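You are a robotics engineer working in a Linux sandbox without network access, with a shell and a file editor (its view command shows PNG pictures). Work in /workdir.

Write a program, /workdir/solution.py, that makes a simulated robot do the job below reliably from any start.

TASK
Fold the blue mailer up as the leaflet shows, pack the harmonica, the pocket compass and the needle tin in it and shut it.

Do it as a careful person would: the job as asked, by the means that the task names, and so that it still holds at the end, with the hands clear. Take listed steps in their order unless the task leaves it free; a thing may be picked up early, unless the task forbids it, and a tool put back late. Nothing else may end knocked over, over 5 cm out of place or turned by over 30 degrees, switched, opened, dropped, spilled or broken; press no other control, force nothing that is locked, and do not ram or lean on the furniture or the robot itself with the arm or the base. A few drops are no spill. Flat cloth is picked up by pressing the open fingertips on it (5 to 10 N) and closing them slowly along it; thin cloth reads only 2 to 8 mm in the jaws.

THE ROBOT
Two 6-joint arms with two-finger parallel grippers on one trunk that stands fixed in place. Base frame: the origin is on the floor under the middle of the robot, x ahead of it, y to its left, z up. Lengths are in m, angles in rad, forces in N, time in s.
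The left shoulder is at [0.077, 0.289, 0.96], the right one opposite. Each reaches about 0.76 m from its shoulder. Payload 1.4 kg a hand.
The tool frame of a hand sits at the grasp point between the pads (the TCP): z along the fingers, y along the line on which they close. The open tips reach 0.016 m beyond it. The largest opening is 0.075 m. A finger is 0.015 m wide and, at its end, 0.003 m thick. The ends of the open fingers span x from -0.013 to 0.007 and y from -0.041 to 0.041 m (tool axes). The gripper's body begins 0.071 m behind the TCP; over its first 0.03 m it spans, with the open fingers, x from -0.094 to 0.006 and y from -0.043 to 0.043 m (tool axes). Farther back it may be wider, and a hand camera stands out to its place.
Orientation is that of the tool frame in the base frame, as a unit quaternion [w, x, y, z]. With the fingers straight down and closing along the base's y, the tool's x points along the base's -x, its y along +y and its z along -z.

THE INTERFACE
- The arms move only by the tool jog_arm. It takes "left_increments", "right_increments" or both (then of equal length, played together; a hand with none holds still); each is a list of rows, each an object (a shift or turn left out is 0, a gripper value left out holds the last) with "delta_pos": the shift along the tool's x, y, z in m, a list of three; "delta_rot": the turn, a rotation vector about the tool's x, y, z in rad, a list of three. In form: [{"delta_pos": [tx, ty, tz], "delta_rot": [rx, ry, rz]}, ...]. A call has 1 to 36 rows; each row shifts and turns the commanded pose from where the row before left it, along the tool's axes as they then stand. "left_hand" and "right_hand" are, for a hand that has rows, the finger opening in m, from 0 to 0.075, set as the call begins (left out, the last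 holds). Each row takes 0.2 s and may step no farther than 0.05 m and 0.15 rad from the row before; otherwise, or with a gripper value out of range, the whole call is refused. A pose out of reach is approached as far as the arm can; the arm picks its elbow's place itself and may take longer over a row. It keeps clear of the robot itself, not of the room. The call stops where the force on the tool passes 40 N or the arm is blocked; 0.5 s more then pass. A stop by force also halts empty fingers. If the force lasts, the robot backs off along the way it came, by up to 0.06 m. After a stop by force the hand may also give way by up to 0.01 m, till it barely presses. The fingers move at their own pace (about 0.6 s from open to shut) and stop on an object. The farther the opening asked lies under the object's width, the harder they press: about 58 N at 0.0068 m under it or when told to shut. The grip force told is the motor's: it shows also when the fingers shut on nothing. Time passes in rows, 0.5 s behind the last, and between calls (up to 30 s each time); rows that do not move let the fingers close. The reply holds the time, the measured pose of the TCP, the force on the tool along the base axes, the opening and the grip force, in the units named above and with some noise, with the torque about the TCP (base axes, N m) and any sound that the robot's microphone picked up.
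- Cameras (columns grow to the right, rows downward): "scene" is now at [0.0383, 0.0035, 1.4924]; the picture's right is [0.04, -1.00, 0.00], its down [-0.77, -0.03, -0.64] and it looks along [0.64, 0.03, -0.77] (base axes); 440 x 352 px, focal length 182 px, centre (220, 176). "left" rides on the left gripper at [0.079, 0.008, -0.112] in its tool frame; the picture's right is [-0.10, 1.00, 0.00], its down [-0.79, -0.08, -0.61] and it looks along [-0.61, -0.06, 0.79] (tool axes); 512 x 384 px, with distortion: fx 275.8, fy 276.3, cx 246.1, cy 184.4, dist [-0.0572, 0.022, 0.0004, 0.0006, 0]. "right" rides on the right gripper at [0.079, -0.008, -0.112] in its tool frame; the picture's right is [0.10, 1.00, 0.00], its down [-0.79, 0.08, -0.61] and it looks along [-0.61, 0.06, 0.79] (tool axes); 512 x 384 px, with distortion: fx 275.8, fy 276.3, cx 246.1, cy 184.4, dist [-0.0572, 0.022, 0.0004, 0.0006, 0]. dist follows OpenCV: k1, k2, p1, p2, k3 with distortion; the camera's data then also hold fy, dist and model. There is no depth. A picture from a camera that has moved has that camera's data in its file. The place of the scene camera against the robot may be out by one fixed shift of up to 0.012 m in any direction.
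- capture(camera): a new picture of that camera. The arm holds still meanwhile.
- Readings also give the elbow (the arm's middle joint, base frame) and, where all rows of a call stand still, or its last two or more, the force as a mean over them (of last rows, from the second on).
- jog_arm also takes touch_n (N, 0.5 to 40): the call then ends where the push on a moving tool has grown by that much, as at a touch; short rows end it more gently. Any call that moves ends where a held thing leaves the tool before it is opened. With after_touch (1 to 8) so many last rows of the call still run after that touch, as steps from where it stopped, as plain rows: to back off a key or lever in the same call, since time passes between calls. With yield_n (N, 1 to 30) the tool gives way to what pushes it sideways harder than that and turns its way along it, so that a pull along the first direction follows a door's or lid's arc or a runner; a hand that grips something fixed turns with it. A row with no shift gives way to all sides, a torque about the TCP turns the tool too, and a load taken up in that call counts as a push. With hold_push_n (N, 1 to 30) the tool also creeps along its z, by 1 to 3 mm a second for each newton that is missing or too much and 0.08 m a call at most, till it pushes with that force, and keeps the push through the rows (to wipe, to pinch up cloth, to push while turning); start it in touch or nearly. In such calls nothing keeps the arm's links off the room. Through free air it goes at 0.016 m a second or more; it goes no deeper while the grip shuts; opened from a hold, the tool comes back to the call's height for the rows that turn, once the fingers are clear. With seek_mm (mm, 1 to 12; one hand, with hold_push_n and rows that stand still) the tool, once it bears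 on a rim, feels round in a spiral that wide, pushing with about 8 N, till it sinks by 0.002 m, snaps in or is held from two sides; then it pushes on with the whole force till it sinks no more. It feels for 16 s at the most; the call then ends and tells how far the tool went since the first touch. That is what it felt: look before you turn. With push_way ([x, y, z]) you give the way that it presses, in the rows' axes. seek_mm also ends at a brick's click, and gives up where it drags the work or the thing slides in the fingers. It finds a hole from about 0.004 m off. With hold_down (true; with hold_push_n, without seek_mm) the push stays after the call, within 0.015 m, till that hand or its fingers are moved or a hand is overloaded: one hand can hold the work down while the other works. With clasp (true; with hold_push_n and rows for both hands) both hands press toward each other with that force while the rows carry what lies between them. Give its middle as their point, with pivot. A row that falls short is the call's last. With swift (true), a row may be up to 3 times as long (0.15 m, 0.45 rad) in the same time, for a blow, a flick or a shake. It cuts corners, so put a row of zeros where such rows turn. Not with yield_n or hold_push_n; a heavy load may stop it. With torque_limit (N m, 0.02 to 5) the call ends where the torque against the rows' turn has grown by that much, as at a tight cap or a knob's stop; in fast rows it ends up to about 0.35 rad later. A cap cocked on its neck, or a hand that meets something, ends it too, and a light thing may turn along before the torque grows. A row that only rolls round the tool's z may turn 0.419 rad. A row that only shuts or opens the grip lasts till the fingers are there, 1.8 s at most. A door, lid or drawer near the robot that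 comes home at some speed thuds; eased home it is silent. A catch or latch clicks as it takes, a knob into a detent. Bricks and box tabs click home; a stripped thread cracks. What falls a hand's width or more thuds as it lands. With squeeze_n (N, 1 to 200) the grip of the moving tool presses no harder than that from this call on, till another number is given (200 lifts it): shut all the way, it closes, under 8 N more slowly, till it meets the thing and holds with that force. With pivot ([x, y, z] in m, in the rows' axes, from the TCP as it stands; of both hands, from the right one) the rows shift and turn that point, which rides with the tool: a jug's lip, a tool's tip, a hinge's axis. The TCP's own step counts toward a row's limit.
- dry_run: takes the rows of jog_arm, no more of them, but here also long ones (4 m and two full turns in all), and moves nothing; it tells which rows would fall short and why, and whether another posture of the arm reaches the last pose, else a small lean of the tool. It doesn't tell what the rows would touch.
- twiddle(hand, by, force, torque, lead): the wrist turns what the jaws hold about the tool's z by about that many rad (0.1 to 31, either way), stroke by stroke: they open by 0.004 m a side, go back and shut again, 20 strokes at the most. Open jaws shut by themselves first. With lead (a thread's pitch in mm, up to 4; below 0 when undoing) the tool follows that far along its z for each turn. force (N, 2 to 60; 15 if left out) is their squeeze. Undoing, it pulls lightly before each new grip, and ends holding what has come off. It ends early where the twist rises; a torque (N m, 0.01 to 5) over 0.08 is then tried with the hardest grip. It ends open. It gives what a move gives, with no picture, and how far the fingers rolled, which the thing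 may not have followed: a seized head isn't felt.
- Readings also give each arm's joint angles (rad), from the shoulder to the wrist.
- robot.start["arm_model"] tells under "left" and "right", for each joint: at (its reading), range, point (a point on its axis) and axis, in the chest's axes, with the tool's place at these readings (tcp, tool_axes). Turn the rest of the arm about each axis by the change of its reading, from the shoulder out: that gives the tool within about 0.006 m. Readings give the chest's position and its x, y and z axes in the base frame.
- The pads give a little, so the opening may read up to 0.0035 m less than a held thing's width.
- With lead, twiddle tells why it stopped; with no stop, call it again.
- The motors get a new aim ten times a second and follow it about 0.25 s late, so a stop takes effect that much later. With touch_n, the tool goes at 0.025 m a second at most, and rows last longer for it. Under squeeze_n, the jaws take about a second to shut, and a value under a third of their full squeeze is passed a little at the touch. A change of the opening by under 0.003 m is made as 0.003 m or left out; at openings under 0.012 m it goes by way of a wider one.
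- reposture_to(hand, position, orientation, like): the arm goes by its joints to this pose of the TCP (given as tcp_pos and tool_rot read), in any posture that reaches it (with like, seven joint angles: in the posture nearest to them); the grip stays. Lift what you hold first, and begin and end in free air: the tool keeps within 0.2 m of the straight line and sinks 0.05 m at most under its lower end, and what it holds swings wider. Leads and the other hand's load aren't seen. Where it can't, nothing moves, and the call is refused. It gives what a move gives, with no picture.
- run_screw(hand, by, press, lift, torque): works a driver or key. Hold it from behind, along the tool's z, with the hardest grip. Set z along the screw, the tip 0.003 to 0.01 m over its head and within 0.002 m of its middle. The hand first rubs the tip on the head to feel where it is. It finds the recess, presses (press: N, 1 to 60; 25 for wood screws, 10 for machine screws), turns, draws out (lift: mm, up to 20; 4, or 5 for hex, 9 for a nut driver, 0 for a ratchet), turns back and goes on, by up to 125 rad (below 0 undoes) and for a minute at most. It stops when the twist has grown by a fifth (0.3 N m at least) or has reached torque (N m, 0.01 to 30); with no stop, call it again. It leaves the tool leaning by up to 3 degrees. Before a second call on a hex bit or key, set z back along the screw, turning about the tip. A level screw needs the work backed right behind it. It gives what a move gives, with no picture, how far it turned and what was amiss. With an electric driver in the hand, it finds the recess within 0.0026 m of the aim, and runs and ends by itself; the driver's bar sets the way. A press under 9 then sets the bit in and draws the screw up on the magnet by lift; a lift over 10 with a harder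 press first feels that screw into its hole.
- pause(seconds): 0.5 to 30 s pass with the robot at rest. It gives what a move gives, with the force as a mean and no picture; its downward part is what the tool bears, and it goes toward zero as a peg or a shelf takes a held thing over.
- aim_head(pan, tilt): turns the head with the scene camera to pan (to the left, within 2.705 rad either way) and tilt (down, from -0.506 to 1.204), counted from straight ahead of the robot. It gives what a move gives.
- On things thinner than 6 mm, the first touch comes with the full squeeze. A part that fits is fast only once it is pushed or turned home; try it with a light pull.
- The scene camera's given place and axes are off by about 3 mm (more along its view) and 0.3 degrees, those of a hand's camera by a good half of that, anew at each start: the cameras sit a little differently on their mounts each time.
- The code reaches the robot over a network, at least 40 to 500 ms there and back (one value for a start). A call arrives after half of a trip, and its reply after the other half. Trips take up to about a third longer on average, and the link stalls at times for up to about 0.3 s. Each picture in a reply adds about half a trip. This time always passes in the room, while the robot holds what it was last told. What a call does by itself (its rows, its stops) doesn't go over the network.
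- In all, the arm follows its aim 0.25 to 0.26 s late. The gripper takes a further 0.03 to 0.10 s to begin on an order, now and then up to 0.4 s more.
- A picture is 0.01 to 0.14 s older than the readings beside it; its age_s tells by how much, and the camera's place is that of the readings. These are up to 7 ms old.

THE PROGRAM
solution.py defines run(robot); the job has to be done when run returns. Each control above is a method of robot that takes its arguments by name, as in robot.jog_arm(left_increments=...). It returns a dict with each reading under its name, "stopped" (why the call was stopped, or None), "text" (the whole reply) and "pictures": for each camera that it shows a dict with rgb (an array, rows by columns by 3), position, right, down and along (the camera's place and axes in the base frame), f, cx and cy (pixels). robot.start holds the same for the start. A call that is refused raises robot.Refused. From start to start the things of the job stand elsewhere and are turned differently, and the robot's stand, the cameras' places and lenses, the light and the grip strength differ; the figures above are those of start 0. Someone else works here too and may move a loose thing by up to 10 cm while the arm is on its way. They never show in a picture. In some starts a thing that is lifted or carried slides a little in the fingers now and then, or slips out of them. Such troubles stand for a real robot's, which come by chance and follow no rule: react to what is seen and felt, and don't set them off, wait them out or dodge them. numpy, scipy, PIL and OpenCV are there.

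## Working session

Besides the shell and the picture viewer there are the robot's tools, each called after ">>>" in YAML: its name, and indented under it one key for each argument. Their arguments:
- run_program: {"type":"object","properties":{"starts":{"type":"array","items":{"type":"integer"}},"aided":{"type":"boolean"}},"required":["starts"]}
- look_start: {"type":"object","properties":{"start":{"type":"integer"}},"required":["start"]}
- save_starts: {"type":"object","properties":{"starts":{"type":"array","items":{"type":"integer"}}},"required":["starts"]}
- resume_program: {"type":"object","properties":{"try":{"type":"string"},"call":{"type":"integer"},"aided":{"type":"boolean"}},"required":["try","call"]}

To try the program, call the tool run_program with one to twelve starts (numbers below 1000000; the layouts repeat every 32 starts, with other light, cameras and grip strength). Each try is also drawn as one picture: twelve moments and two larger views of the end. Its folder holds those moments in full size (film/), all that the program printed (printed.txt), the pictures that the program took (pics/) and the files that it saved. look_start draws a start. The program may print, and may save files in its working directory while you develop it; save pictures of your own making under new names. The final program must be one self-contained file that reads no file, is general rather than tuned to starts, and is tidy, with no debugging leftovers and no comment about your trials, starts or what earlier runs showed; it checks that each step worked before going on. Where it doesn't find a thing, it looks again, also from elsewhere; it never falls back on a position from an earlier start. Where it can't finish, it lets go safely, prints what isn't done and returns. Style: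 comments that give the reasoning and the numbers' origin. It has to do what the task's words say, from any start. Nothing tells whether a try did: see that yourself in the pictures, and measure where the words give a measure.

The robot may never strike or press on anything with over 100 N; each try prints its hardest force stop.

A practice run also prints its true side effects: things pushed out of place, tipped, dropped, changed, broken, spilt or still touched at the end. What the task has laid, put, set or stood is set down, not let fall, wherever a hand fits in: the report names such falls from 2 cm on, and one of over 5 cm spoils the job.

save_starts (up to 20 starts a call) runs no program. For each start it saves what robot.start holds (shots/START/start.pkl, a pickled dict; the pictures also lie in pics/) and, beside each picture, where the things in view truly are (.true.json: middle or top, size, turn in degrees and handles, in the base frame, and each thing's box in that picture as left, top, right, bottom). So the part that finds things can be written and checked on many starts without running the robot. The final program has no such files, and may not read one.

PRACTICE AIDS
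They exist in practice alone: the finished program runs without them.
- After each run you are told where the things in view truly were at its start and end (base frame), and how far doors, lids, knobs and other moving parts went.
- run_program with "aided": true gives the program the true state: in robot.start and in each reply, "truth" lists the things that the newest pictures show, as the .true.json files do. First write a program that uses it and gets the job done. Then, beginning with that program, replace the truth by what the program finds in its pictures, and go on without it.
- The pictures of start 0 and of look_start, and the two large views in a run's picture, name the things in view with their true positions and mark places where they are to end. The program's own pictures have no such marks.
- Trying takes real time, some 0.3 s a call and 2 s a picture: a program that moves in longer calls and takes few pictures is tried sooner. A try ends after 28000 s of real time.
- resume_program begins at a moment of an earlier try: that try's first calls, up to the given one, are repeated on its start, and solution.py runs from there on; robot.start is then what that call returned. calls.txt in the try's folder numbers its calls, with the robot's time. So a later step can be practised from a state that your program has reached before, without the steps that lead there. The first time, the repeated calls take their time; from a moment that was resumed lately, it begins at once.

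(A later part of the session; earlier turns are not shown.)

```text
truly, at the start (base frame, m): blue mailer middle [0.413, 0.085, 0.741], turned -124.0 degrees; harmonica middle [0.311, -0.19, 0.748], turned 82.0 degrees; blue mailer inside top [0.416, 0.083, 0.743], turned -124.0 degrees; pocket compass middle [0.374, -0.353, 0.748], turned 139.0 degrees; needle tin middle [0.313, 0.383, 0.748], turned 140.0 degrees; blue mailer right inner wall middle [0.308, -0.072, 0.741], turned to -0.0 degrees (shut 90.0, open 0.0); blue mailer right wall top middle [0.327, -0.044, 0.741], turned to -0.0 degrees (shut 90.0, open 0.0); blue mailer right outer wall middle [0.346, -0.015, 0.741], turned to -0.0 degrees (shut 90.0, open 0.0); blue mailer right back ear middle [0.421, -0.05, 0.741], turned to 0.0 degrees (shut 90.0, open 0.0); blue mailer right front ear middle [0.285, 0.041, 0.741], turned to -0.0 degrees (shut 90.0, open 0.0); blue mailer front wall middle [0.344, 0.131, 0.741], turned to 0.0 degrees (shut 90.0, open 0.0); blue mailer right lid wing middle [0.494, -0.089, 0.741], turned to 0.0 degrees (shut 90.0, open 0.0); blue mailer left front ear middle [0.405, 0.22, 0.741], turned to -0.0 degrees (shut 90.0, open 0.0); blue mailer back wall middle [0.482, 0.039, 0.741], turned to -0.0 degrees (shut 90.0, open 0.0); blue mailer left outer wall middle [0.479, 0.185, 0.741], turned to -0.0 degrees (shut 90.0, open 0.0); blue mailer lid middle [0.549, -0.006, 0.741], turned to -0.0 degrees (shut 90.0, open 0.0)
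truly, at the end (base frame, m): blue mailer left wall top middle [0.417, 0.133, 0.804], turned to 93.4 degrees (shut 90.0, open 0.0); blue mailer left outer wall middle [0.416, 0.136, 0.773], turned to 89.6 degrees (shut 90.0, open 0.0); blue mailer left inner wall middle [0.417, 0.129, 0.773], turned to 86.0 degrees (shut 90.0, open 0.0); blue mailer left lid wing middle [0.419, 0.12, 0.78], turned to 103.1 degrees (shut 90.0, open 0.0); copper shield can middle [0.355, -0.57, 0.773], turned -90.0 degrees; blue mailer lid middle [0.42, 0.048, 0.802], turned to 91.5 degrees (shut 90.0, open 0.0); blue mailer front wall middle [0.368, 0.046, 0.773], turned to 89.2 degrees (shut 90.0, open 0.0); silvered amplifier tube middle [0.477, -0.582, 0.79], turned -90.0 degrees; blue mailer right wall top middle [0.423, -0.037, 0.804], turned to 92.3 degrees (shut 90.0, open 0.0); silvered amplifier tube middle [0.543, -0.549, 0.79], turned -90.0 degrees; blue mailer right outer wall middle [0.423, -0.041, 0.773], turned to 89.6 degrees (shut 90.0, open 0.0); blue mailer right inner wall middle [0.422, -0.034, 0.774], turned to 87.1 degrees (shut 90.0, open 0.0); blue mailer right lid wing middle [0.424, -0.024, 0.78], turned to 101.6 degrees (shut 90.0, open 0.0); blue mailer back wall middle [0.47, 0.05, 0.773], turned to 91.2 degrees (shut 90.0, open 0.0); copper shield can middle [0.355, -0.66, 0.773], turned -90.0 degrees; amber detector tube middle [0.477, -0.648, 0.79], turned -90.0 degrees
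truly, parts that move: blue mailer right inner wall turns from 90 (shut) to 0 (open) degrees: -0 at the start, -0.1 to 109.7 on the way, 87.1 at the end; blue mailer right wall top turns from 90 (shut) to 0 (open) degrees: -0 at the start, -0 to 99.7 on the way, 92.3 at the end; blue mailer right outer wall turns from 90 (shut) to 0 (open) degrees: -0 at the start, -0 to 90.4 on the way, 89.6 at the end; blue mailer right back ear turns from 90 (shut) to 0 (open) degrees: 0 at the start, -28.4 to 146.1 on the way, 89.4 at the end; blue mailer right front ear turns from 90 (shut) to 0 (open) degrees: -0 at the start, -28.5 to 146.9 on the way, 89.4 at the end; blue mailer front wall turns from 90 (shut) to 0 (open) degrees: 0 at the start, 0 to 147.2 on the way, 89.2 at the end; blue mailer right lid wing turns from 90 (shut) to 0 (open) degrees: 0 at the start, 0 to 169.7 on the way, 101.6 at the end; blue mailer left front ear turns from 90 (shut) to 0 (open) degrees: -0 at the start, -28.5 to 148 on the way, 89.4 at the end
all steps done

start 84: the program ran to its end; ended at 2054 s after 1319 calls; force stops 0; side effects: none; picture: runs/088_start84/film.png
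truly, at the start (base frame, m): blue mailer middle [0.447, 0.061, 0.741], turned -82.0 degrees; harmonica middle [0.338, -0.141, 0.748], turned -89.0 degrees; blue mailer inside top [0.451, 0.061, 0.743], turned -82.0 degrees; pocket compass middle [0.554, -0.285, 0.748], turned -116.0 degrees; needle tin middle [0.442, 0.428, 0.748], turned 111.0 degrees; blue mailer right front ear middle [0.38, -0.057, 0.741], turned to -0.0 degrees (shut 90.0, open 0.0); blue mailer right inner wall middle [0.472, -0.126, 0.741], turned to -0.0 degrees (shut 90.0, open 0.0); blue mailer left front ear middle [0.352, 0.157, 0.741], turned to -0.0 degrees (shut 90.0, open 0.0); blue mailer right wall top middle [0.467, -0.093, 0.741], turned to -0.0 degrees (shut 90.0, open 0.0); blue mailer right outer wall middle [0.463, -0.058, 0.741], turned to -0.0 degrees (shut 90.0, open 0.0); blue mailer front wall middle [0.365, 0.05, 0.741], turned to 0.0 degrees (shut 90.0, open 0.0); blue mailer left outer wall middle [0.432, 0.18, 0.741], turned to -0.0 degrees (shut 90.0, open 0.0); blue mailer left wall top middle [0.427, 0.214, 0.741], turned to -0.0 degrees (shut 90.0, open 0.0); blue mailer left inner wall middle [0.423, 0.248, 0.741], turned to -0.0 degrees (shut 90.0, open 0.0); blue mailer right back ear middle [0.542, -0.035, 0.741], turned to 0.0 degrees (shut 90.0, open 0.0); blue mailer left back ear middle [0.514, 0.178, 0.741], turned to 0.0 degrees (shut 90.0, open 0.0)
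truly, at the end (base frame, m): blue mailer left wall top middle [0.419, 0.137, 0.804], turned to 92.6 degrees (shut 90.0, open 0.0); blue mailer left outer wall middle [0.419, 0.14, 0.773], turned to 89.6 degrees (shut 90.0, open 0.0); blue mailer left inner wall middle [0.419, 0.133, 0.774], turned to 86.8 degrees (shut 90.0, open 0.0); blue mailer left lid wing middle [0.42, 0.125, 0.779], turned to 99.0 degrees (shut 90.0, open 0.0); copper shield can middle [0.405, -0.57, 0.773], turned -90.0 degrees; blue mailer lid middle [0.418, 0.051, 0.802], turned to 91.5 degrees (shut 90.0, open 0.0); blue mailer front wall middle [0.366, 0.052, 0.773], turned to 89.2 degrees (shut 90.0, open 0.0); blue mailer tuck flap middle [0.369, 0.052, 0.772], turned to 88.1 degrees (shut 90.0, open 0.0); blue mailer right wall top middle [0.417, -0.034, 0.804], turned to 92.2 degrees (shut 90.0, open 0.0); blue mailer right outer wall middle [0.417, -0.037, 0.773], turned to 89.6 degrees (shut 90.0, open 0.0); blue mailer back wall middle [0.469, 0.051, 0.773], turned to 91.2 degrees (shut 90.0, open 0.0); blue mailer right inner wall middle [0.417, -0.03, 0.774], turned to 87.1 degrees (shut 90.0, open 0.0); blue mailer right lid wing middle [0.419, -0.024, 0.779], turned to 93.8 degrees (shut 90.0, open 0.0); silvered amplifier tube middle [0.527, -0.582, 0.79], turned -90.0 degrees; copper shield can middle [0.405, -0.66, 0.773], turned -90.0 degrees; silvered amplifier tube middle [0.593, -0.549, 0.79], turned -90.0 degrees
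truly, parts that move: blue mailer right front ear turns from 90 (shut) to 0 (open) degrees: -0 at the start, -27.9 to 145.9 on the way, 89.4 at the end; blue mailer right inner wall turns from 90 (shut) to 0 (open) degrees: -0 at the start, -0 to 111.4 on the way, 87.1 at the end; blue mailer left front ear turns from 90 (shut) to 0 (open) degrees: -0 at the start, -27.9 to 148.4 on the way, 89.4 at the end; blue mailer right wall top turns from 90 (shut) to 0 (open) degrees: -0 at the start, -0.3 to 99.3 on the way, 92.2 at the end; blue mailer right outer wall turns from 90 (shut) to 0 (open) degrees: -0 at the start, -0.1 to 90.4 on the way, 89.6 at the end; blue mailer front wall turns from 90 (shut) to 0 (open) degrees: 0 at the start, 0 to 147.1 on the way, 89.2 at the end; blue mailer left outer wall turns from 90 (shut) to 0 (open) degrees: -0 at the start, -0.6 to 90.4 on the way, 89.6 at the end; blue mailer left wall top turns from 90 (shut) to 0 (open) degrees: -0 at the start, -0 to 99.7 on the way, 92.6 at the end
938 trouble: Trouble('stopped in row 7 (right hand): the held thing left the tool; the commanded pose is now the measured one') @ follow:416<travel:12
all steps done

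start 86: the program ran to its end; ended at 1673 s after 1353 calls; force stops 0; side effects: none; picture: runs/088_start86/film.png
truly, at the start (base frame, m): blue mailer middle [0.545, 0.051, 0.741], turned 40.0 degrees; harmonica middle [0.507, -0.228, 0.748], turned 153.0 degrees; blue mailer inside top [0.542, 0.054, 0.743], turned 40.0 degrees; pocket compass middle [0.629, -0.239, 0.748], turned 42.0 degrees; needle tin middle [0.386, 0.346, 0.748], turned 67.0 degrees; blue mailer left lid wing middle [0.362, 0.111, 0.741], turned to 0.0 degrees (shut 90.0, open 0.0); blue mailer tuck flap middle [0.388, 0.235, 0.741], turned to -0.0 degrees (shut 90.0, open 0.0); blue mailer lid middle [0.438, 0.176, 0.741], turned to -0.0 degrees (shut 90.0, open 0.0); blue mailer left back ear middle [0.41, 0.043, 0.741], turned to 0.0 degrees (shut 90.0, open 0.0); blue mailer back wall middle [0.491, 0.114, 0.741], turned to -0.0 degrees (shut 90.0, open 0.0); blue mailer right lid wing middle [0.515, 0.241, 0.741], turned to 0.0 degrees (shut 90.0, open 0.0); copper shield can middle [0.455, -0.57, 0.773], turned -90.0 degrees; blue mailer right back ear middle [0.574, 0.183, 0.741], turned to 0.0 degrees (shut 90.0, open 0.0); blue mailer left outer wall middle [0.453, -0.027, 0.741], turned to -0.0 degrees (shut 90.0, open 0.0); blue mailer left wall top middle [0.427, -0.049, 0.741], turned to -0.0 degrees (shut 90.0, open 0.0); blue mailer left inner wall middle [0.401, -0.071, 0.741], turned to -0.0 degrees (shut 90.0, open 0.0)
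truly, at the end (base frame, m): blue mailer left wall top middle [0.421, 0.135, 0.804], turned to 93.3 degrees (shut 90.0, open 0.0); blue mailer left outer wall middle [0.421, 0.139, 0.773], turned to 89.6 degrees (shut 90.0, open 0.0); blue mailer left inner wall middle [0.421, 0.132, 0.773], turned to 86.1 degrees (shut 90.0, open 0.0); blue mailer left lid wing middle [0.422, 0.122, 0.78], turned to 103.0 degrees (shut 90.0, open 0.0); blue mailer lid middle [0.422, 0.05, 0.802], turned to 91.5 degrees (shut 90.0, open 0.0); blue mailer front wall middle [0.369, 0.05, 0.773], turned to 89.2 degrees (shut 90.0, open 0.0); copper shield can middle [0.455, -0.57, 0.773], turned -90.0 degrees; blue mailer tuck flap middle [0.372, 0.05, 0.772], turned to 88.1 degrees (shut 90.0, open 0.0); blue mailer right wall top middle [0.422, -0.035, 0.804], turned to 93.0 degrees (shut 90.0, open 0.0); blue mailer right outer wall middle [0.422, -0.038, 0.773], turned to 89.6 degrees (shut 90.0, open 0.0); blue mailer right inner wall middle [0.422, -0.031, 0.773], turned to 86.4 degrees (shut 90.0, open 0.0); blue mailer back wall middle [0.472, 0.051, 0.773], turned to 91.2 degrees (shut 90.0, open 0.0); blue mailer right lid wing middle [0.423, -0.023, 0.779], turned to 98.3 degrees (shut 90.0, open 0.0); copper shield can middle [0.455, -0.66, 0.773], turned -90.0 degrees; silvered amplifier tube middle [0.577, -0.582, 0.79], turned -90.0 degrees; silvered amplifier tube middle [0.643, -0.549, 0.79], turned -90.0 degrees
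truly, parts that move: blue mailer left lid wing turns from 90 (shut) to 0 (open) degrees: 0 at the start, 0 to 172 on the way, 103 at the end; blue mailer tuck flap turns from 90 (shut) to 0 (open) degrees: -0 at the start, -0 to 115.2 on the way, 88.1 at the end; blue mailer lid turns from 90 (shut) to 0 (open) degrees: -0 at the start, -20.4 to 91.5 on the way, 91.5 at the end; blue mailer left back ear turns from 90 (shut) to 0 (open) degrees: 0 at the start, -27.9 to 146.8 on the way, 89.5 at the end; blue mailer back wall turns from 90 (shut) to 0 (open) degrees: -0 at the start, -0.1 to 146.5 on the way, 91.2 at the end; blue mailer right lid wing turns from 90 (shut) to 0 (open) degrees: 0 at the start, -0.3 to 164.4 on the way, 98.3 at the end; blue mailer right back ear turns from 90 (shut) to 0 (open) degrees: 0 at the start, -27.9 to 145.7 on the way, 89.5 at the end; blue mailer left outer wall turns from 90 (shut) to 0 (open) degrees: -0 at the start, -1.5 to 90.4 on the way, 89.6 at the end
all steps done

start 87: the program ran to its end; ended at 1840 s after 1339 calls; force stops 0; side effects: none; picture: runs/088_start87/film.png
truly, at the start (base frame, m): blue mailer middle [0.472, -0.164, 0.741], turned -62.0 degrees; harmonica middle [0.39, -0.386, 0.748], turned -86.0 degrees; blue mailer inside top [0.476, -0.162, 0.743], turned -62.0 degrees; pocket compass middle [0.485, -0.434, 0.748], turned -15.0 degrees; needle tin middle [0.584, 0.294, 0.748], turned 96.0 degrees; blue mailer left inner wall middle [0.383, 0.003, 0.741], turned to -0.0 degrees (shut 90.0, open 0.0); blue mailer left wall top middle [0.399, -0.027, 0.741], turned to -0.0 degrees (shut 90.0, open 0.0); blue mailer left front ear middle [0.35, -0.108, 0.741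], turned to -0.0 degrees (shut 90.0, open 0.0); blue mailer left outer wall middle [0.416, -0.058, 0.741], turned to -0.0 degrees (shut 90.0, open 0.0); blue mailer front wall middle [0.399, -0.203, 0.741], turned to 0.0 degrees (shut 90.0, open 0.0); blue mailer left back ear middle [0.493, -0.031, 0.741], turned to 0.0 degrees (shut 90.0, open 0.0); blue mailer right front ear middle [0.451, -0.297, 0.741], turned to -0.0 degrees (shut 90.0, open 0.0); blue mailer right outer wall middle [0.529, -0.27, 0.741], turned to -0.0 degrees (shut 90.0, open 0.0); blue mailer left lid wing middle [0.57, 0.002, 0.741], turned to 0.0 degrees (shut 90.0, open 0.0); blue mailer right wall top middle [0.545, -0.301, 0.741], turned to -0.0 degrees (shut 90.0, open 0.0); blue mailer back wall middle [0.546, -0.125, 0.741], turned to -0.0 degrees (shut 90.0, open 0.0)
truly, at the end (base frame, m): blue mailer left wall top middle [0.422, 0.137, 0.804], turned to 92.4 degrees (shut 90.0, open 0.0); blue mailer left outer wall middle [0.422, 0.14, 0.773], turned to 89.6 degrees (shut 90.0, open 0.0); blue mailer left inner wall middle [0.422, 0.133, 0.774], turned to 87.0 degrees (shut 90.0, open 0.0); blue mailer left lid wing middle [0.423, 0.127, 0.779], turned to 95.5 degrees (shut 90.0, open 0.0); blue mailer lid middle [0.421, 0.052, 0.802], turned to 91.5 degrees (shut 90.0, open 0.0); blue mailer front wall middle [0.369, 0.052, 0.773], turned to 89.2 degrees (shut 90.0, open 0.0); blue mailer tuck flap middle [0.372, 0.052, 0.772], turned to 88.1 degrees (shut 90.0, open 0.0); copper shield can middle [0.405, -0.62, 0.773], turned -90.0 degrees; blue mailer right wall top middle [0.42, -0.033, 0.804], turned to 92.6 degrees (shut 90.0, open 0.0); blue mailer back wall middle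 [0.472, 0.051, 0.773], turned to 91.2 degrees (shut 90.0, open 0.0); blue mailer right outer wall middle [0.42, -0.037, 0.773], turned to 89.6 degrees (shut 90.0, open 0.0); blue mailer right inner wall middle [0.42, -0.03, 0.774], turned to 86.7 degrees (shut 90.0, open 0.0); blue mailer right lid wing middle [0.422, -0.022, 0.779], turned to 98.8 degrees (shut 90.0, open 0.0); silvered amplifier tube middle [0.527, -0.632, 0.79], turned -90.0 degrees; silvered amplifier tube middle [0.593, -0.599, 0.79], turned -90.0 degrees; copper shield can middle [0.405, -0.71, 0.773], turned -90.0 degrees
truly, parts that move: blue mailer left inner wall turns from 90 (shut) to 0 (open) degrees: -0 at the start, -0 to 110.4 on the way, 87 at the end; blue mailer left wall top turns from 90 (shut) to 0 (open) degrees: -0 at the start, -0.1 to 99.7 on the way, 92.4 at the end; blue mailer left front ear turns from 90 (shut) to 0 (open) degrees: -0 at the start, -22.3 to 146.9 on the way, 89.4 at the end; blue mailer left outer wall turns from 90 (shut) to 0 (open) degrees: -0 at the start, -0 to 90.4 on the way, 89.6 at the end; blue mailer front wall turns from 90 (shut) to 0 (open) degrees: 0 at the start, 0 to 144.5 on the way, 89.2 at the end; blue mailer left back ear turns from 90 (shut) to 0 (open) degrees: 0 at the start, -18.4 to 144.7 on the way, 89.5 at the end; blue mailer right front ear turns from 90 (shut) to 0 (open) degrees: -0 at the start, -22.3 to 143.2 on the way, 89.4 at the end; blue mailer right outer wall turns from 90 (shut) to 0 (open) degrees: -0 at the start, -0 to 90.4 on the way, 89.6 at the end
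all steps done

start 88: the program ran to its end; ended at 1634 s after 1293 calls; force stops 1, the hardest at 40 N; side effects: none; picture: runs/088_start88/film.png
truly, at the start (base frame, m): blue mailer middle [0.516, 0.025, 0.741], turned 5.0 degrees; harmonica middle [0.409, -0.269, 0.748], turned -166.0 degrees; blue mailer inside top [0.515, 0.029, 0.743], turned 5.0 degrees; pocket compass middle [0.431, -0.373, 0.748], turned -74.0 degrees; needle tin middle [0.592, 0.411, 0.748], turned -175.0 degrees; blue mailer left back ear middle [0.401, 0.096, 0.741], turned to 0.0 degrees (shut 90.0, open 0.0); blue mailer left inner wall middle [0.328, 0.007, 0.741], turned to -0.0 degrees (shut 90.0, open 0.0); blue mailer left wall top middle [0.362, 0.01, 0.741], turned to -0.0 degrees (shut 90.0, open 0.0); blue mailer left outer wall middle [0.396, 0.013, 0.741], turned to -0.0 degrees (shut 90.0, open 0.0); blue mailer left lid wing middle [0.401, 0.179, 0.741], turned to 0.0 degrees (shut 90.0, open 0.0); blue mailer left front ear middle [0.416, -0.067, 0.741], turned to -0.0 degrees (shut 90.0, open 0.0); blue mailer back wall middle [0.508, 0.107, 0.741], turned to -0.0 degrees (shut 90.0, open 0.0); blue mailer lid middle [0.5, 0.188, 0.741], turned to -0.0 degrees (shut 90.0, open 0.0); blue mailer front wall middle [0.524, -0.058, 0.741], turned to 0.0 degrees (shut 90.0, open 0.0); blue mailer tuck flap middle [0.493, 0.266, 0.741], turned to -0.0 degrees (shut 90.0, open 0.0); blue mailer right back ear middle [0.615, 0.116, 0.741], turned to 0.0 degrees (shut 90.0, open 0.0)
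truly, at the end (base frame, m): blue mailer left wall top middle [0.414, 0.133, 0.804], turned to 92.9 degrees (shut 90.0, open 0.0); blue mailer left outer wall middle [0.414, 0.137, 0.773], turned to 89.6 degrees (shut 90.0, open 0.0); blue mailer left inner wall middle [0.414, 0.13, 0.774], turned to 86.5 degrees (shut 90.0, open 0.0); blue mailer left lid wing middle [0.415, 0.121, 0.78], turned to 101.2 degrees (shut 90.0, open 0.0); copper shield can middle [0.405, -0.57, 0.773], turned -90.0 degrees; blue mailer lid middle [0.414, 0.048, 0.802], turned to 91.5 degrees (shut 90.0, open 0.0); blue mailer front wall middle [0.362, 0.048, 0.773], turned to 89.2 degrees (shut 90.0, open 0.0); blue mailer tuck flap middle [0.365, 0.048, 0.772], turned to 88.1 degrees (shut 90.0, open 0.0); blue mailer right wall top middle [0.414, -0.037, 0.804], turned to 92.4 degrees (shut 90.0, open 0.0); blue mailer right outer wall middle [0.413, -0.04, 0.773], turned to 89.6 degrees (shut 90.0, open 0.0); blue mailer right inner wall middle [0.414, -0.033, 0.774], turned to 87.0 degrees (shut 90.0, open 0.0); blue mailer right lid wing middle [0.415, -0.025, 0.779], turned to 99.8 degrees (shut 90.0, open 0.0); blue mailer back wall middle [0.464, 0.048, 0.773], turned to 91.1 degrees (shut 90.0, open 0.0); silvered amplifier tube middle [0.527, -0.582, 0.79], turned -90.0 degrees; copper shield can middle [0.405, -0.66, 0.773], turned -90.0 degrees; silvered amplifier tube middle [0.593, -0.549, 0.79], turned -90.0 degrees
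truly, parts that move: blue mailer left back ear turns from 90 (shut) to 0 (open) degrees: 0 at the start, -27.3 to 147.2 on the way, 89.5 at the end; blue mailer left inner wall turns from 90 (shut) to 0 (open) degrees: -0 at the start, -0.1 to 111 on the way, 86.5 at the end; blue mailer left wall top turns from 90 (shut) to 0 (open) degrees: -0 at the start, -0.1 to 99.6 on the way, 92.9 at the end; blue mailer left outer wall turns from 90 (shut) to 0 (open) degrees: -0 at the start, -0 to 90.4 on the way, 89.6 at the end; blue mailer left lid wing turns from 90 (shut) to 0 (open) degrees: 0 at the start, 0 to 169.2 on the way, 101.2 at the end; blue mailer left front ear turns from 90 (shut) to 0 (open) degrees: -0 at the start, -26.3 to 148.4 on the way, 89.4 at the end; blue mailer back wall turns from 90 (shut) to 0 (open) degrees: -0 at the start, -0 to 146.2 on the way, 91.1 at the end; blue mailer lid turns from 90 (shut) to 0 (open) degrees: -0 at the start, -21.8 to 91.5 on the way, 91.5 at the end
all steps done

start 89: the program ran to its end; ended at 1849 s after 1359 calls; force stops 1, the hardest at 40 N; side effects: none; picture: runs/088_start89/film.png
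truly, at the start (base frame, m): blue mailer middle [0.454, -0.143, 0.741], turned -103.0 degrees; harmonica middle [0.742, -0.288, 0.748], turned -75.0 degrees; blue mailer inside top [0.458, -0.144, 0.743], turned -103.0 degrees; pocket compass middle [0.579, -0.334, 0.748], turned -155.0 degrees; needle tin middle [0.483, 0.146, 0.748], turned 78.0 degrees; blue mailer right front ear middle [0.35, -0.229, 0.741], turned to -0.0 degrees (shut 90.0, open 0.0); blue mailer left front ear middle [0.399, -0.02, 0.741], turned to -0.0 degrees (shut 90.0, open 0.0); blue mailer right outer wall middle [0.427, -0.26, 0.741], turned to 0.0 degrees (shut 90.0, open 0.0); blue mailer right wall top middle [0.419, -0.294, 0.741], turned to -0.0 degrees (shut 90.0, open 0.0); blue mailer front wall middle [0.373, -0.124, 0.741], turned to 0.0 degrees (shut 90.0, open 0.0); blue mailer right inner wall middle [0.411, -0.327, 0.741], turned to -0.0 degrees (shut 90.0, open 0.0); blue mailer right back ear middle [0.509, -0.266, 0.741], turned to 0.0 degrees (shut 90.0, open 0.0); blue mailer left wall top middle [0.489, 0.008, 0.741], turned to -0.0 degrees (shut 90.0, open 0.0); blue mailer left inner wall middle [0.497, 0.041, 0.741], turned to -0.0 degrees (shut 90.0, open 0.0); blue mailer left outer wall middle [0.481, -0.026, 0.741], turned to 0.0 degrees (shut 90.0, open 0.0); blue mailer back wall middle [0.535, -0.162, 0.741], turned to -0.0 degrees (shut 90.0, open 0.0)
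truly, at the end (base frame, m): blue mailer left wall top middle [0.408, 0.146, 0.804], turned to 92.9 degrees (shut 90.0, open 0.0); blue mailer left outer wall middle [0.408, 0.149, 0.773], turned to 89.6 degrees (shut 90.0, open 0.0); blue mailer left inner wall middle [0.408, 0.142, 0.774], turned to 86.4 degrees (shut 90.0, open 0.0); blue mailer left lid wing middle [0.409, 0.135, 0.779], turned to 94.9 degrees (shut 90.0, open 0.0); blue mailer lid middle [0.408, 0.06, 0.802], turned to 91.5 degrees (shut 90.0, open 0.0); blue mailer front wall middle [0.355, 0.061, 0.773], turned to 89.2 degrees (shut 90.0, open 0.0); blue mailer tuck flap middle [0.358, 0.061, 0.772], turned to 88.1 degrees (shut 90.0, open 0.0); blue mailer right wall top middle [0.407, -0.025, 0.804], turned to 92.1 degrees (shut 90.0, open 0.0); blue mailer back wall middle [0.458, 0.06, 0.773], turned to 91.2 degrees (shut 90.0, open 0.0); blue mailer right outer wall middle [0.407, -0.028, 0.773], turned to 89.6 degrees (shut 90.0, open 0.0); blue mailer right inner wall middle [0.407, -0.021, 0.774], turned to 87.2 degrees (shut 90.0, open 0.0); blue mailer right lid wing middle [0.408, -0.016, 0.779], turned to 92.2 degrees (shut 90.0, open 0.0); copper shield can middle [0.455, -0.67, 0.773], turned -90.0 degrees
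truly, parts that move: blue mailer right front ear turns from 90 (shut) to 0 (open) degrees: -0 at the start, -27.9 to 144.1 on the way, 89.4 at the end; blue mailer left front ear turns from 90 (shut) to 0 (open) degrees: -0 at the start, -27.9 to 144.8 on the way, 89.4 at the end; blue mailer right outer wall turns from 90 (shut) to 0 (open) degrees: 0 at the start, 0 to 90.4 on the way, 89.6 at the end; blue mailer right wall top turns from 90 (shut) to 0 (open) degrees: -0 at the start, -0.1 to 99.5 on the way, 92.1 at the end; blue mailer front wall turns from 90 (shut) to 0 (open) degrees: 0 at the start, 0 to 147.1 on the way, 89.2 at the end; blue mailer right inner wall turns from 90 (shut) to 0 (open) degrees: -0 at the start, -0.1 to 111.2 on the way, 87.2 at the end; blue mailer right back ear turns from 90 (shut) to 0 (open) degrees: 0 at the start, -20.6 to 143.3 on the way, 89.5 at the end; blue mailer left wall top turns from 90 (shut) to 0 (open) degrees: -0 at the start, -0 to 99.7 on the way, 92.9 at the end
all steps done

start 92: the program ran to its end; ended at 1924 s after 1383 calls; force stops 0; side effects: none; picture: runs/088_start92/film.png
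truly, at the start (base frame, m): blue mailer middle [0.519, 0.011, 0.741], turned 83.0 degrees; harmonica middle [0.355, -0.327, 0.748], turned -129.0 degrees; blue mailer inside top [0.515, 0.012, 0.743], turned 83.0 degrees; pocket compass middle [0.52, -0.293, 0.748], turned -138.0 degrees; needle tin middle [0.358, 0.244, 0.748], turned 135.0 degrees; blue mailer right lid wing middle [0.369, 0.131, 0.741], turned to 0.0 degrees (shut 90.0, open 0.0); blue mailer tuck flap middle [0.279, 0.042, 0.741], turned to -0.0 degrees (shut 90.0, open 0.0); blue mailer lid middle [0.356, 0.032, 0.741], turned to -0.0 degrees (shut 90.0, open 0.0); blue mailer right back ear middle [0.452, 0.128, 0.741], turned to 0.0 degrees (shut 90.0, open 0.0); blue mailer back wall middle [0.437, 0.022, 0.741], turned to -0.0 degrees (shut 90.0, open 0.0); blue mailer left lid wing middle [0.343, -0.067, 0.741], turned to 0.0 degrees (shut 90.0, open 0.0); blue mailer left back ear middle [0.425, -0.085, 0.741], turned to 0.0 degrees (shut 90.0, open 0.0); blue mailer left inner wall middle [0.495, -0.176, 0.741], turned to -0.0 degrees (shut 90.0, open 0.0); blue mailer left wall top middle [0.5, -0.142, 0.741], turned to -0.0 degrees (shut 90.0, open 0.0); blue mailer right outer wall middle [0.534, 0.13, 0.741], turned to -0.0 degrees (shut 90.0, open 0.0); blue mailer right wall top middle [0.539, 0.165, 0.741], turned to -0.0 degrees (shut 90.0, open 0.0)
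truly, at the end (base frame, m): blue mailer left wall top middle [0.403, 0.149, 0.804], turned to 93.1 degrees (shut 90.0, open 0.0); blue mailer left outer wall middle [0.403, 0.152, 0.773], turned to 89.6 degrees (shut 90.0, open 0.0); blue mailer left inner wall middle [0.403, 0.145, 0.773], turned to 86.3 degrees (shut 90.0, open 0.0); blue mailer left lid wing middle [0.404, 0.137, 0.779], turned to 98.5 degrees (shut 90.0, open 0.0); blue mailer lid middle [0.401, 0.064, 0.802], turned to 91.5 degrees (shut 90.0, open 0.0); blue mailer front wall middle [0.349, 0.065, 0.773], turned to 89.2 degrees (shut 90.0, open 0.0); blue mailer tuck flap middle [0.352, 0.065, 0.772], turned to 88.1 degrees (shut 90.0, open 0.0); copper shield can middle [0.405, -0.62, 0.773], turned -90.0 degrees; blue mailer right wall top middle [0.4, -0.022, 0.804], turned to 91.9 degrees (shut 90.0, open 0.0); blue mailer back wall middle [0.452, 0.063, 0.773], turned to 91.2 degrees (shut 90.0, open 0.0); blue mailer right outer wall middle [0.4, -0.025, 0.773], turned to 89.6 degrees (shut 90.0, open 0.0); blue mailer right inner wall middle [0.4, -0.018, 0.774], turned to 87.5 degrees (shut 90.0, open 0.0); blue mailer right lid wing middle [0.401, -0.011, 0.779], turned to 96.5 degrees (shut 90.0, open 0.0); silvered amplifier tube middle [0.527, -0.632, 0.79], turned -90.0 degrees; silvered amplifier tube middle [0.593, -0.599, 0.79], turned -90.0 degrees; copper shield can middle [0.405, -0.71, 0.773], turned -90.0 degrees
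truly, parts that move: blue mailer right lid wing turns from 90 (shut) to 0 (open) degrees: 0 at the start, 0 to 162.6 on the way, 96.5 at the end; blue mailer tuck flap turns from 90 (shut) to 0 (open) degrees: -0 at the start, -0 to 115.5 on the way, 88.1 at the end; blue mailer lid turns from 90 (shut) to 0 (open) degrees: -0 at the start, -15.9 to 91.5 on the way, 91.5 at the end; blue mailer right back ear turns from 90 (shut) to 0 (open) degrees: 0 at the start, -21.9 to 144.6 on the way, 89.5 at the end; blue mailer back wall turns from 90 (shut) to 0 (open) degrees: -0 at the start, -0.1 to 144.4 on the way, 91.2 at the end; blue mailer left lid wing turns from 90 (shut) to 0 (open) degrees: 0 at the start, 0 to 164.8 on the way, 98.5 at the end; blue mailer left back ear turns from 90 (shut) to 0 (open) degrees: 0 at the start, -21.9 to 147.9 on the way, 89.5 at the end; blue mailer left inner wall turns from 90 (shut) to 0 (open) degrees: -0 at the start, -0 to 110.7 on the way, 86.3 at the end
all steps done
```

```bash
cd /workdir && wc -l dev/*.py && grep -n "look_over\|OVERVIEW\|search_table" dev/*.py
```

```text
   156 dev/a_base.py
   283 dev/b_arm.py
   129 dev/c_box.py
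   356 dev/d_see.py
     4 dev/e1.py
    10 dev/e2.py
     6 dev/e3.py
    13 dev/e4.py
    23 dev/e5.py
   176 dev/f_room.py
    76 dev/log.py
   218 dev/m_work.py
   248 dev/n_pack.py
   121 dev/o_place.py
   463 dev/p_fold.py
   233 dev/q_job.py
   129 dev/x_util.py
  2644 total
dev/m_work.py:43:    OVERVIEW = ((0.27, 0.30, 1.0, 12, -8), (0.42, 0.22, 1.0, -10, 12), (0.38, 0.32, 0.98, 18, 3))
dev/m_work.py:157:    def look_over(self, arm):
dev/m_work.py:159:                 for x, y, z, yaw, pitch in self.OVERVIEW]
dev/m_work.py:190:            high += self.look_over(arm)
dev/n_pack.py:34:    def search_table(self, things):
dev/n_pack.py:37:        views = [view for arm in self.arms for view in self.look_over(arm)]
dev/n_pack.py:83:                self.search_table([thing])
dev/n_pack.py:225:            self.search_table([thing])
dev/n_pack.py:246:            self.search_table([thing])
dev/o_place.py:27:                self.search_table(lost)
```

```bash
cd /workdir && cat dev/m_work.py
```

```text
# ======================================================================================= getting about and looking

TIP = (0, 0, 14)      # between the fingers' ends (mm, tool axes)
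FLEX = 0.2 * MM       # how far the fingertips give per newton without the joints' readings showing it
PLATE = 0.153, 0.93   # x and z of the upper front edge of a block around the arms' feet and their plate
WIDE_OPEN = 0.075
FULL_SQUEEZE = 200    # lifts the limit on the grip


class Finger:
    """A point of a hand (mm, tool axes) that pushes card along stations: (point, orientation, push, ways of lagging).
    It keeps the further push that was needed along each of these ways, between the least and the most given for it."""

    def __init__(self, arm, tip, most, least=None):
        self.arm, self.tip, self.most = arm, tip, np.array(most, float)
        self.least = -self.most if least is None else np.array(least, float)
        self.extra = np.zeros(len(most))

    def way(self, stations):
        way = Way(self.arm, self.tip)
        for point, rot, push, ways in stations:
            push = six(push) + self.extra @ [six(w) for w in ways]
            way.to(point + FLEX * push[:3], rot, push=push)
        return way

    def make_up(self, ways):
        wanted = self.extra + 0.8 * self.arm.lacking(*ways)
        if ((wanted < self.least) | (wanted > self.most)).any():   # a push that can't grow mustn't be counted on
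            wanted = self.extra + 0.8 * np.array([self.arm.lacking(way)[0] for way in ways])
        self.extra = np.clip(wanted, self.least, self.most)


class Worker:
    """The robot at the table: what it knows of the scene, how it looks, and how it gets about."""
    # Poses (x, y, z, yaw, pitch, lean) of the left hand, mirrored for the right, for a blank around x = 0.47.
    # They turn each joint over the range that the folding uses, so that the calibration holds there.
    CALIBRATION = ((0.32, 0.14, 0.93, -35, 0, 0), (0.26, 0.05, 0.88, -15, 10, 0), (0.30, 0.0, 0.90, 0, 20, 25),
                   (0.42, 0.16, 0.90, -80, 10, 0), (0.46, 0.14, 0.90, -100, 0, -15), (0.40, 0.14, 0.84, -90, 45, 0),
                   (0.36, 0.20, 0.84, -60, 25, 0), (0.36, 0.0, 0.84, 0, 10, 45), (0.30, -0.05, 0.95, 20, 10, 30))
    # Views (x, y, z, yaw, pitch) from high up that together show the left half of the table.
    OVERVIEW = ((0.27, 0.30, 1.0, 12, -8), (0.42, 0.22, 1.0, -10, 12), (0.38, 0.32, 0.98, 18, 3))

    def __init__(self, robot):
        self.robot = robot
        self.body = Body(robot)
        self.left, self.right = self.arms = self.body.arms
        self.eyes = {None: Camera(robot.start, 'scene')}
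        self.eyes.update({arm: Camera(robot.start, arm.hand, arm) for arm in self.arms})
        self.box = self.table = None
        self.things = things_to_pack()
        self.fast = set()   # creases that the folded sides hold

    def obstacles(self, but=None, lowest=0.0):
        """A tree of points on all that is known to stand higher than lowest; the origin keeps it from being empty."""
        clouds = [thing.cloud() for thing in self.things if thing.pos is not None and thing is not but]
        clouds += ([self.table.cloud] if self.table else []) + ([self.box.cloud()] if self.box else [])
        return cKDTree(np.vstack([np.zeros((1, 3))] + [cloud[cloud[:, 2] > TABLE + lowest] for cloud in clouds]))

    @staticmethod
    def gaps(tree, balls):
        """How far balls are from these obstacles, and from the plate that the arms stand on."""
        plate = np.linalg.norm(np.maximum(balls[..., [0, 2]] - PLATE, 0), axis=-1)
        return np.minimum(tree.query(balls[..., :3], distance_upper_bound=0.09)[0], plate) - balls[..., 3]

    def travel(self, arm, pos, rot, tip=(0, 0, 0), opening=None):
        """Take a hand through free air to a pose. Where the direct way passes close by something, try detours
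        that back out from the start and come in to the goal from above, from the side or from the robot."""
        tree, other, way = self.obstacles(), self.body.other(arm).balls(), Way(arm, tip)
        goal = arm.posture(pos, rot, way.tip)
        widest = max(arm.gap, opening or 0)
        ends, random = [(q, *arm.pose(q)) for q in (way.q, goal)], np.random.default_rng(0)

        def judge(shifts):
            """Whether the way by these shifts from its two ends is blocked, its cost, the shifts and its postures."""
            postures = [arm.chain.solve(at + shift, axes, q, 0.05, rounds=6)[0]
                        for (q, at, axes), shift in zip(ends, shifts) if shift.any()] + [goal]
            balls = np.array([arm.balls(q, widest) for q in [way.q] + arm.between([way.q, *postures])])
            gaps = np.minimum(self.gaps(tree, balls), balls[..., 2] - balls[..., 3] - TABLE + 0.008)
            gaps = np.minimum(gaps.min(1), [room_between(b, other) - 0.008 for b in balls])
            # 30 mm are wanted, as the hand trails its aim; near the ends, only as much as can be won there.
            won = 0.006 * np.arange(len(gaps))
            lack = np.maximum(np.minimum(0.03, np.minimum(gaps[0] + won, gaps[-1] + won[::-1])) - gaps, 0)
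            blocked = ((gaps <= 0.004) & (lack >= 0.004)).any()
            return blocked, lack.max() + 0.1 * lack.sum() + 1e-4 * len(gaps), shifts, postures

        def detour(axes, most):
            ways = [-axes[:, 2], UP, (0, arm.side, 0), (-1, 0, 0)]
            return unit(random.random(4) ** 3 @ ways) * random.uniform(0.03, most) * (random.random() < 0.8)

        best = judge(np.zeros((2, 3)))
        for attempt in range(300):
            if not best[0] and best[1] < 0.007 + 2e-4 * attempt:   # the longer it takes, the less is asked
                break
            if attempt > 10 and attempt % 2:
                shifts = best[2] + random.normal(0, 0.03, (2, 3))
            else:
                shifts = np.array([detour(axes, min(0.3, 0.13 + 0.003 * attempt)) for _, _, axes in ends])
            best = min(best, judge(shifts), key=lambda judged: judged[:2])
        else:
            raise Trouble('the %s hand finds no free way' % arm.hand)
        self.body.follow(way.through(best[3]), openings=None if opening is None else {arm: opening})

    def aside(self, *arms):
        """Out of the head's view of the table's middle, with the hand's camera turned to it."""
        for arm in arms:
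            pos = np.array([0.30, 0.33 * arm.side, 0.97])
            if np.linalg.norm(arm.pose(arm.q_aim)[0] - pos) > 0.005:
                self.travel(arm, pos, rot_z(-20 * arm.side) @ DOWN)

    def steer(self, finger, stations, chunk=2, astray=np.inf):
        """Take a finger along stations, making up for its lag after every few. Returns False once it is astray."""
        for first in range(0, len(stations), chunk):
            part = stations[first:first + chunk]
            self.body.follow(finger.way(part))
            if np.linalg.norm(finger.arm.lag()[:3]) > astray:
                return False
            finger.make_up(part[-1][3])
        return True

    def ease(self, arm):
        """Stop pushing, where the hand now is."""
        self.body.follow(Way(arm, arm.tip / MM).by(-arm.lag()[:3], push=NO_PUSH, rows=2))

    def let_go(self, arm, opening=0.03, back=0.06):
        """Open the fingers and draw back along them."""
        self.ease(arm)
        self.body.rest(arm, rows=2, opening=opening, squeeze_n=FULL_SQUEEZE)
        way = Way(arm)
        self.body.follow(way.by(-back * way.rot[:, 2], speed=0.015))

    def hand(self, arm, lean=0.0, pitch=0.0):
        """A hand's orientation, square to the mailer: its wrist leans to its own side and pitches toward the robot."""
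        return rot_z((self.box.yaw + 45) % 90 - 45) @ rot_x(-lean * arm.side) @ rot_y(-pitch) @ DOWN

    @staticmethod
    def bearing(arm, point):
        """Direction (degrees) and distance of a point from the arm's foot."""
        away = point[:2] - arm.chain.point[0, :2]
        return np.arctan2(away[1], away[0]) / DEG, np.linalg.norm(away)

    def outreach(self, arm, point):
        """Fingers down with the camera toward the arm's foot, pitched as far as the arm's model needs to get there."""
        yaw, distance = self.bearing(arm, point)
        return rot_z(yaw) @ rot_y(-np.interp(distance, (0.40, 0.63, 0.72), (5, 42, 60))) @ DOWN

    def look(self, arm=None):
        camera = self.eyes[arm]
        return View(camera, self.robot.capture(camera=camera.name)['pictures'][camera.name], self.arms)

    def look_from(self, arm, pos, rot):
        self.travel(arm, np.array(pos), rot, opening=WIDE_OPEN)
        self.body.settle(arm, within=3 * MM, rounds=1)
        return self.look(arm)

    def look_over(self, arm):
        views = [self.look_from(arm, (x, y * arm.side, z), rot_z(yaw * arm.side) @ rot_y(-pitch) @ DOWN)
                 for x, y, z, yaw, pitch in self.OVERVIEW]
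        self.aside(arm)
        return views

    def find_blank(self):
        """Look for the flat blank with the head, straight ahead and then to either side. Returns the view."""
        self.aside(*self.arms)
        for pan in (0.0, 0.35, -0.35):
            self.robot.aim_head(pan=pan, tilt=1.05)
            view = self.look()
            box, share = search_flat(view, (0.43, 0.6 * pan), 0.3, np.arange(-180, 180, 4))
            if share >= 0.6:
                self.box = refine(box, [view], doubts_of(0.02, 5), box, (8, 6, 4), slack=0)
                return view
        raise Trouble('no flat blue blank is in sight')

    def survey(self):
        """Find the flat blank and calibrate the arms and the cameras on its outline. Returns the hands' views."""
        for camera in self.eyes.values():
            camera.error = np.zeros(6)
        for arm in self.arms:
            arm.correct(np.zeros(12))
        views, high = [self.find_blank()], []
        toward = (self.box.point((45, 0, 0)) - (0.47, 0, TABLE)) / 2
        for arm in self.arms:
            for x, y, z, yaw, pitch, lean in self.CALIBRATION:
                pos = np.array([x, y * arm.side, z]) + toward
                rot = rot_x(-lean * arm.side) @ rot_z(yaw * arm.side) @ rot_y(-pitch) @ DOWN
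                if arm.reaches(pos, rot):
                    views.append(self.look_from(arm, pos, rot))
                    align(views[-1], self.box)
            high += self.look_over(arm)
        box = calibrate(self.box, views)
        for view in high:   # these show too little of the blank to be aligned by themselves
            view.place()
            mark_edges(view, box, 6)
        self.box = calibrate(box, views + high)
        # A sound fit misses the marks by a tenth of a pixel or so; it is far worse if the blank was moved meanwhile.
        if np.median(np.abs(np.concatenate([view.miss for view in views[1:]]))) > 0.8:
            raise Trouble('the pictures of the blank do not agree')
        for arm in self.arms:
            tie_fingertips([view for view in views if view.camera.arm is arm])
        for view in views + high:
            view.place()
        return views[1:] + high

    def measure(self, loose=(), doubt=24, shift=5 * MM):
        """Fit the mailer anew to pictures by all three cameras. Loose creases may be far from where they are
        expected, other bent ones a few degrees. Where much wood shows in the mailer's place, search farther.
        Returns the views."""
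        views, prior = [self.look(arm) for arm in self.eyes], self.box
        flat = {name for name in CREASES if prior.point(PANELS[name].outline, name)[:, 2].max() < TABLE + 0.001}
        creases = {name: 6 if prior.folds[name] > 10 else 3 for name in set(CREASES) - self.fast - flat}
        doubts = doubts_of(shift, shift / (2.5 * MM), {**creases, **dict.fromkeys(loose, doubt)})
        self.box = refine(scan(prior, views, doubts), views, doubts, prior)
        wood, covered = sum(view.misfit(self.box) for view in views)
        if wood > (0.2 if FRONT in self.fast else 0.1) * covered and shift < 0.05:   # packed things look like wood
            self.box = prior
            return self.measure(loose, doubt, shift=0.05)
        return views
```

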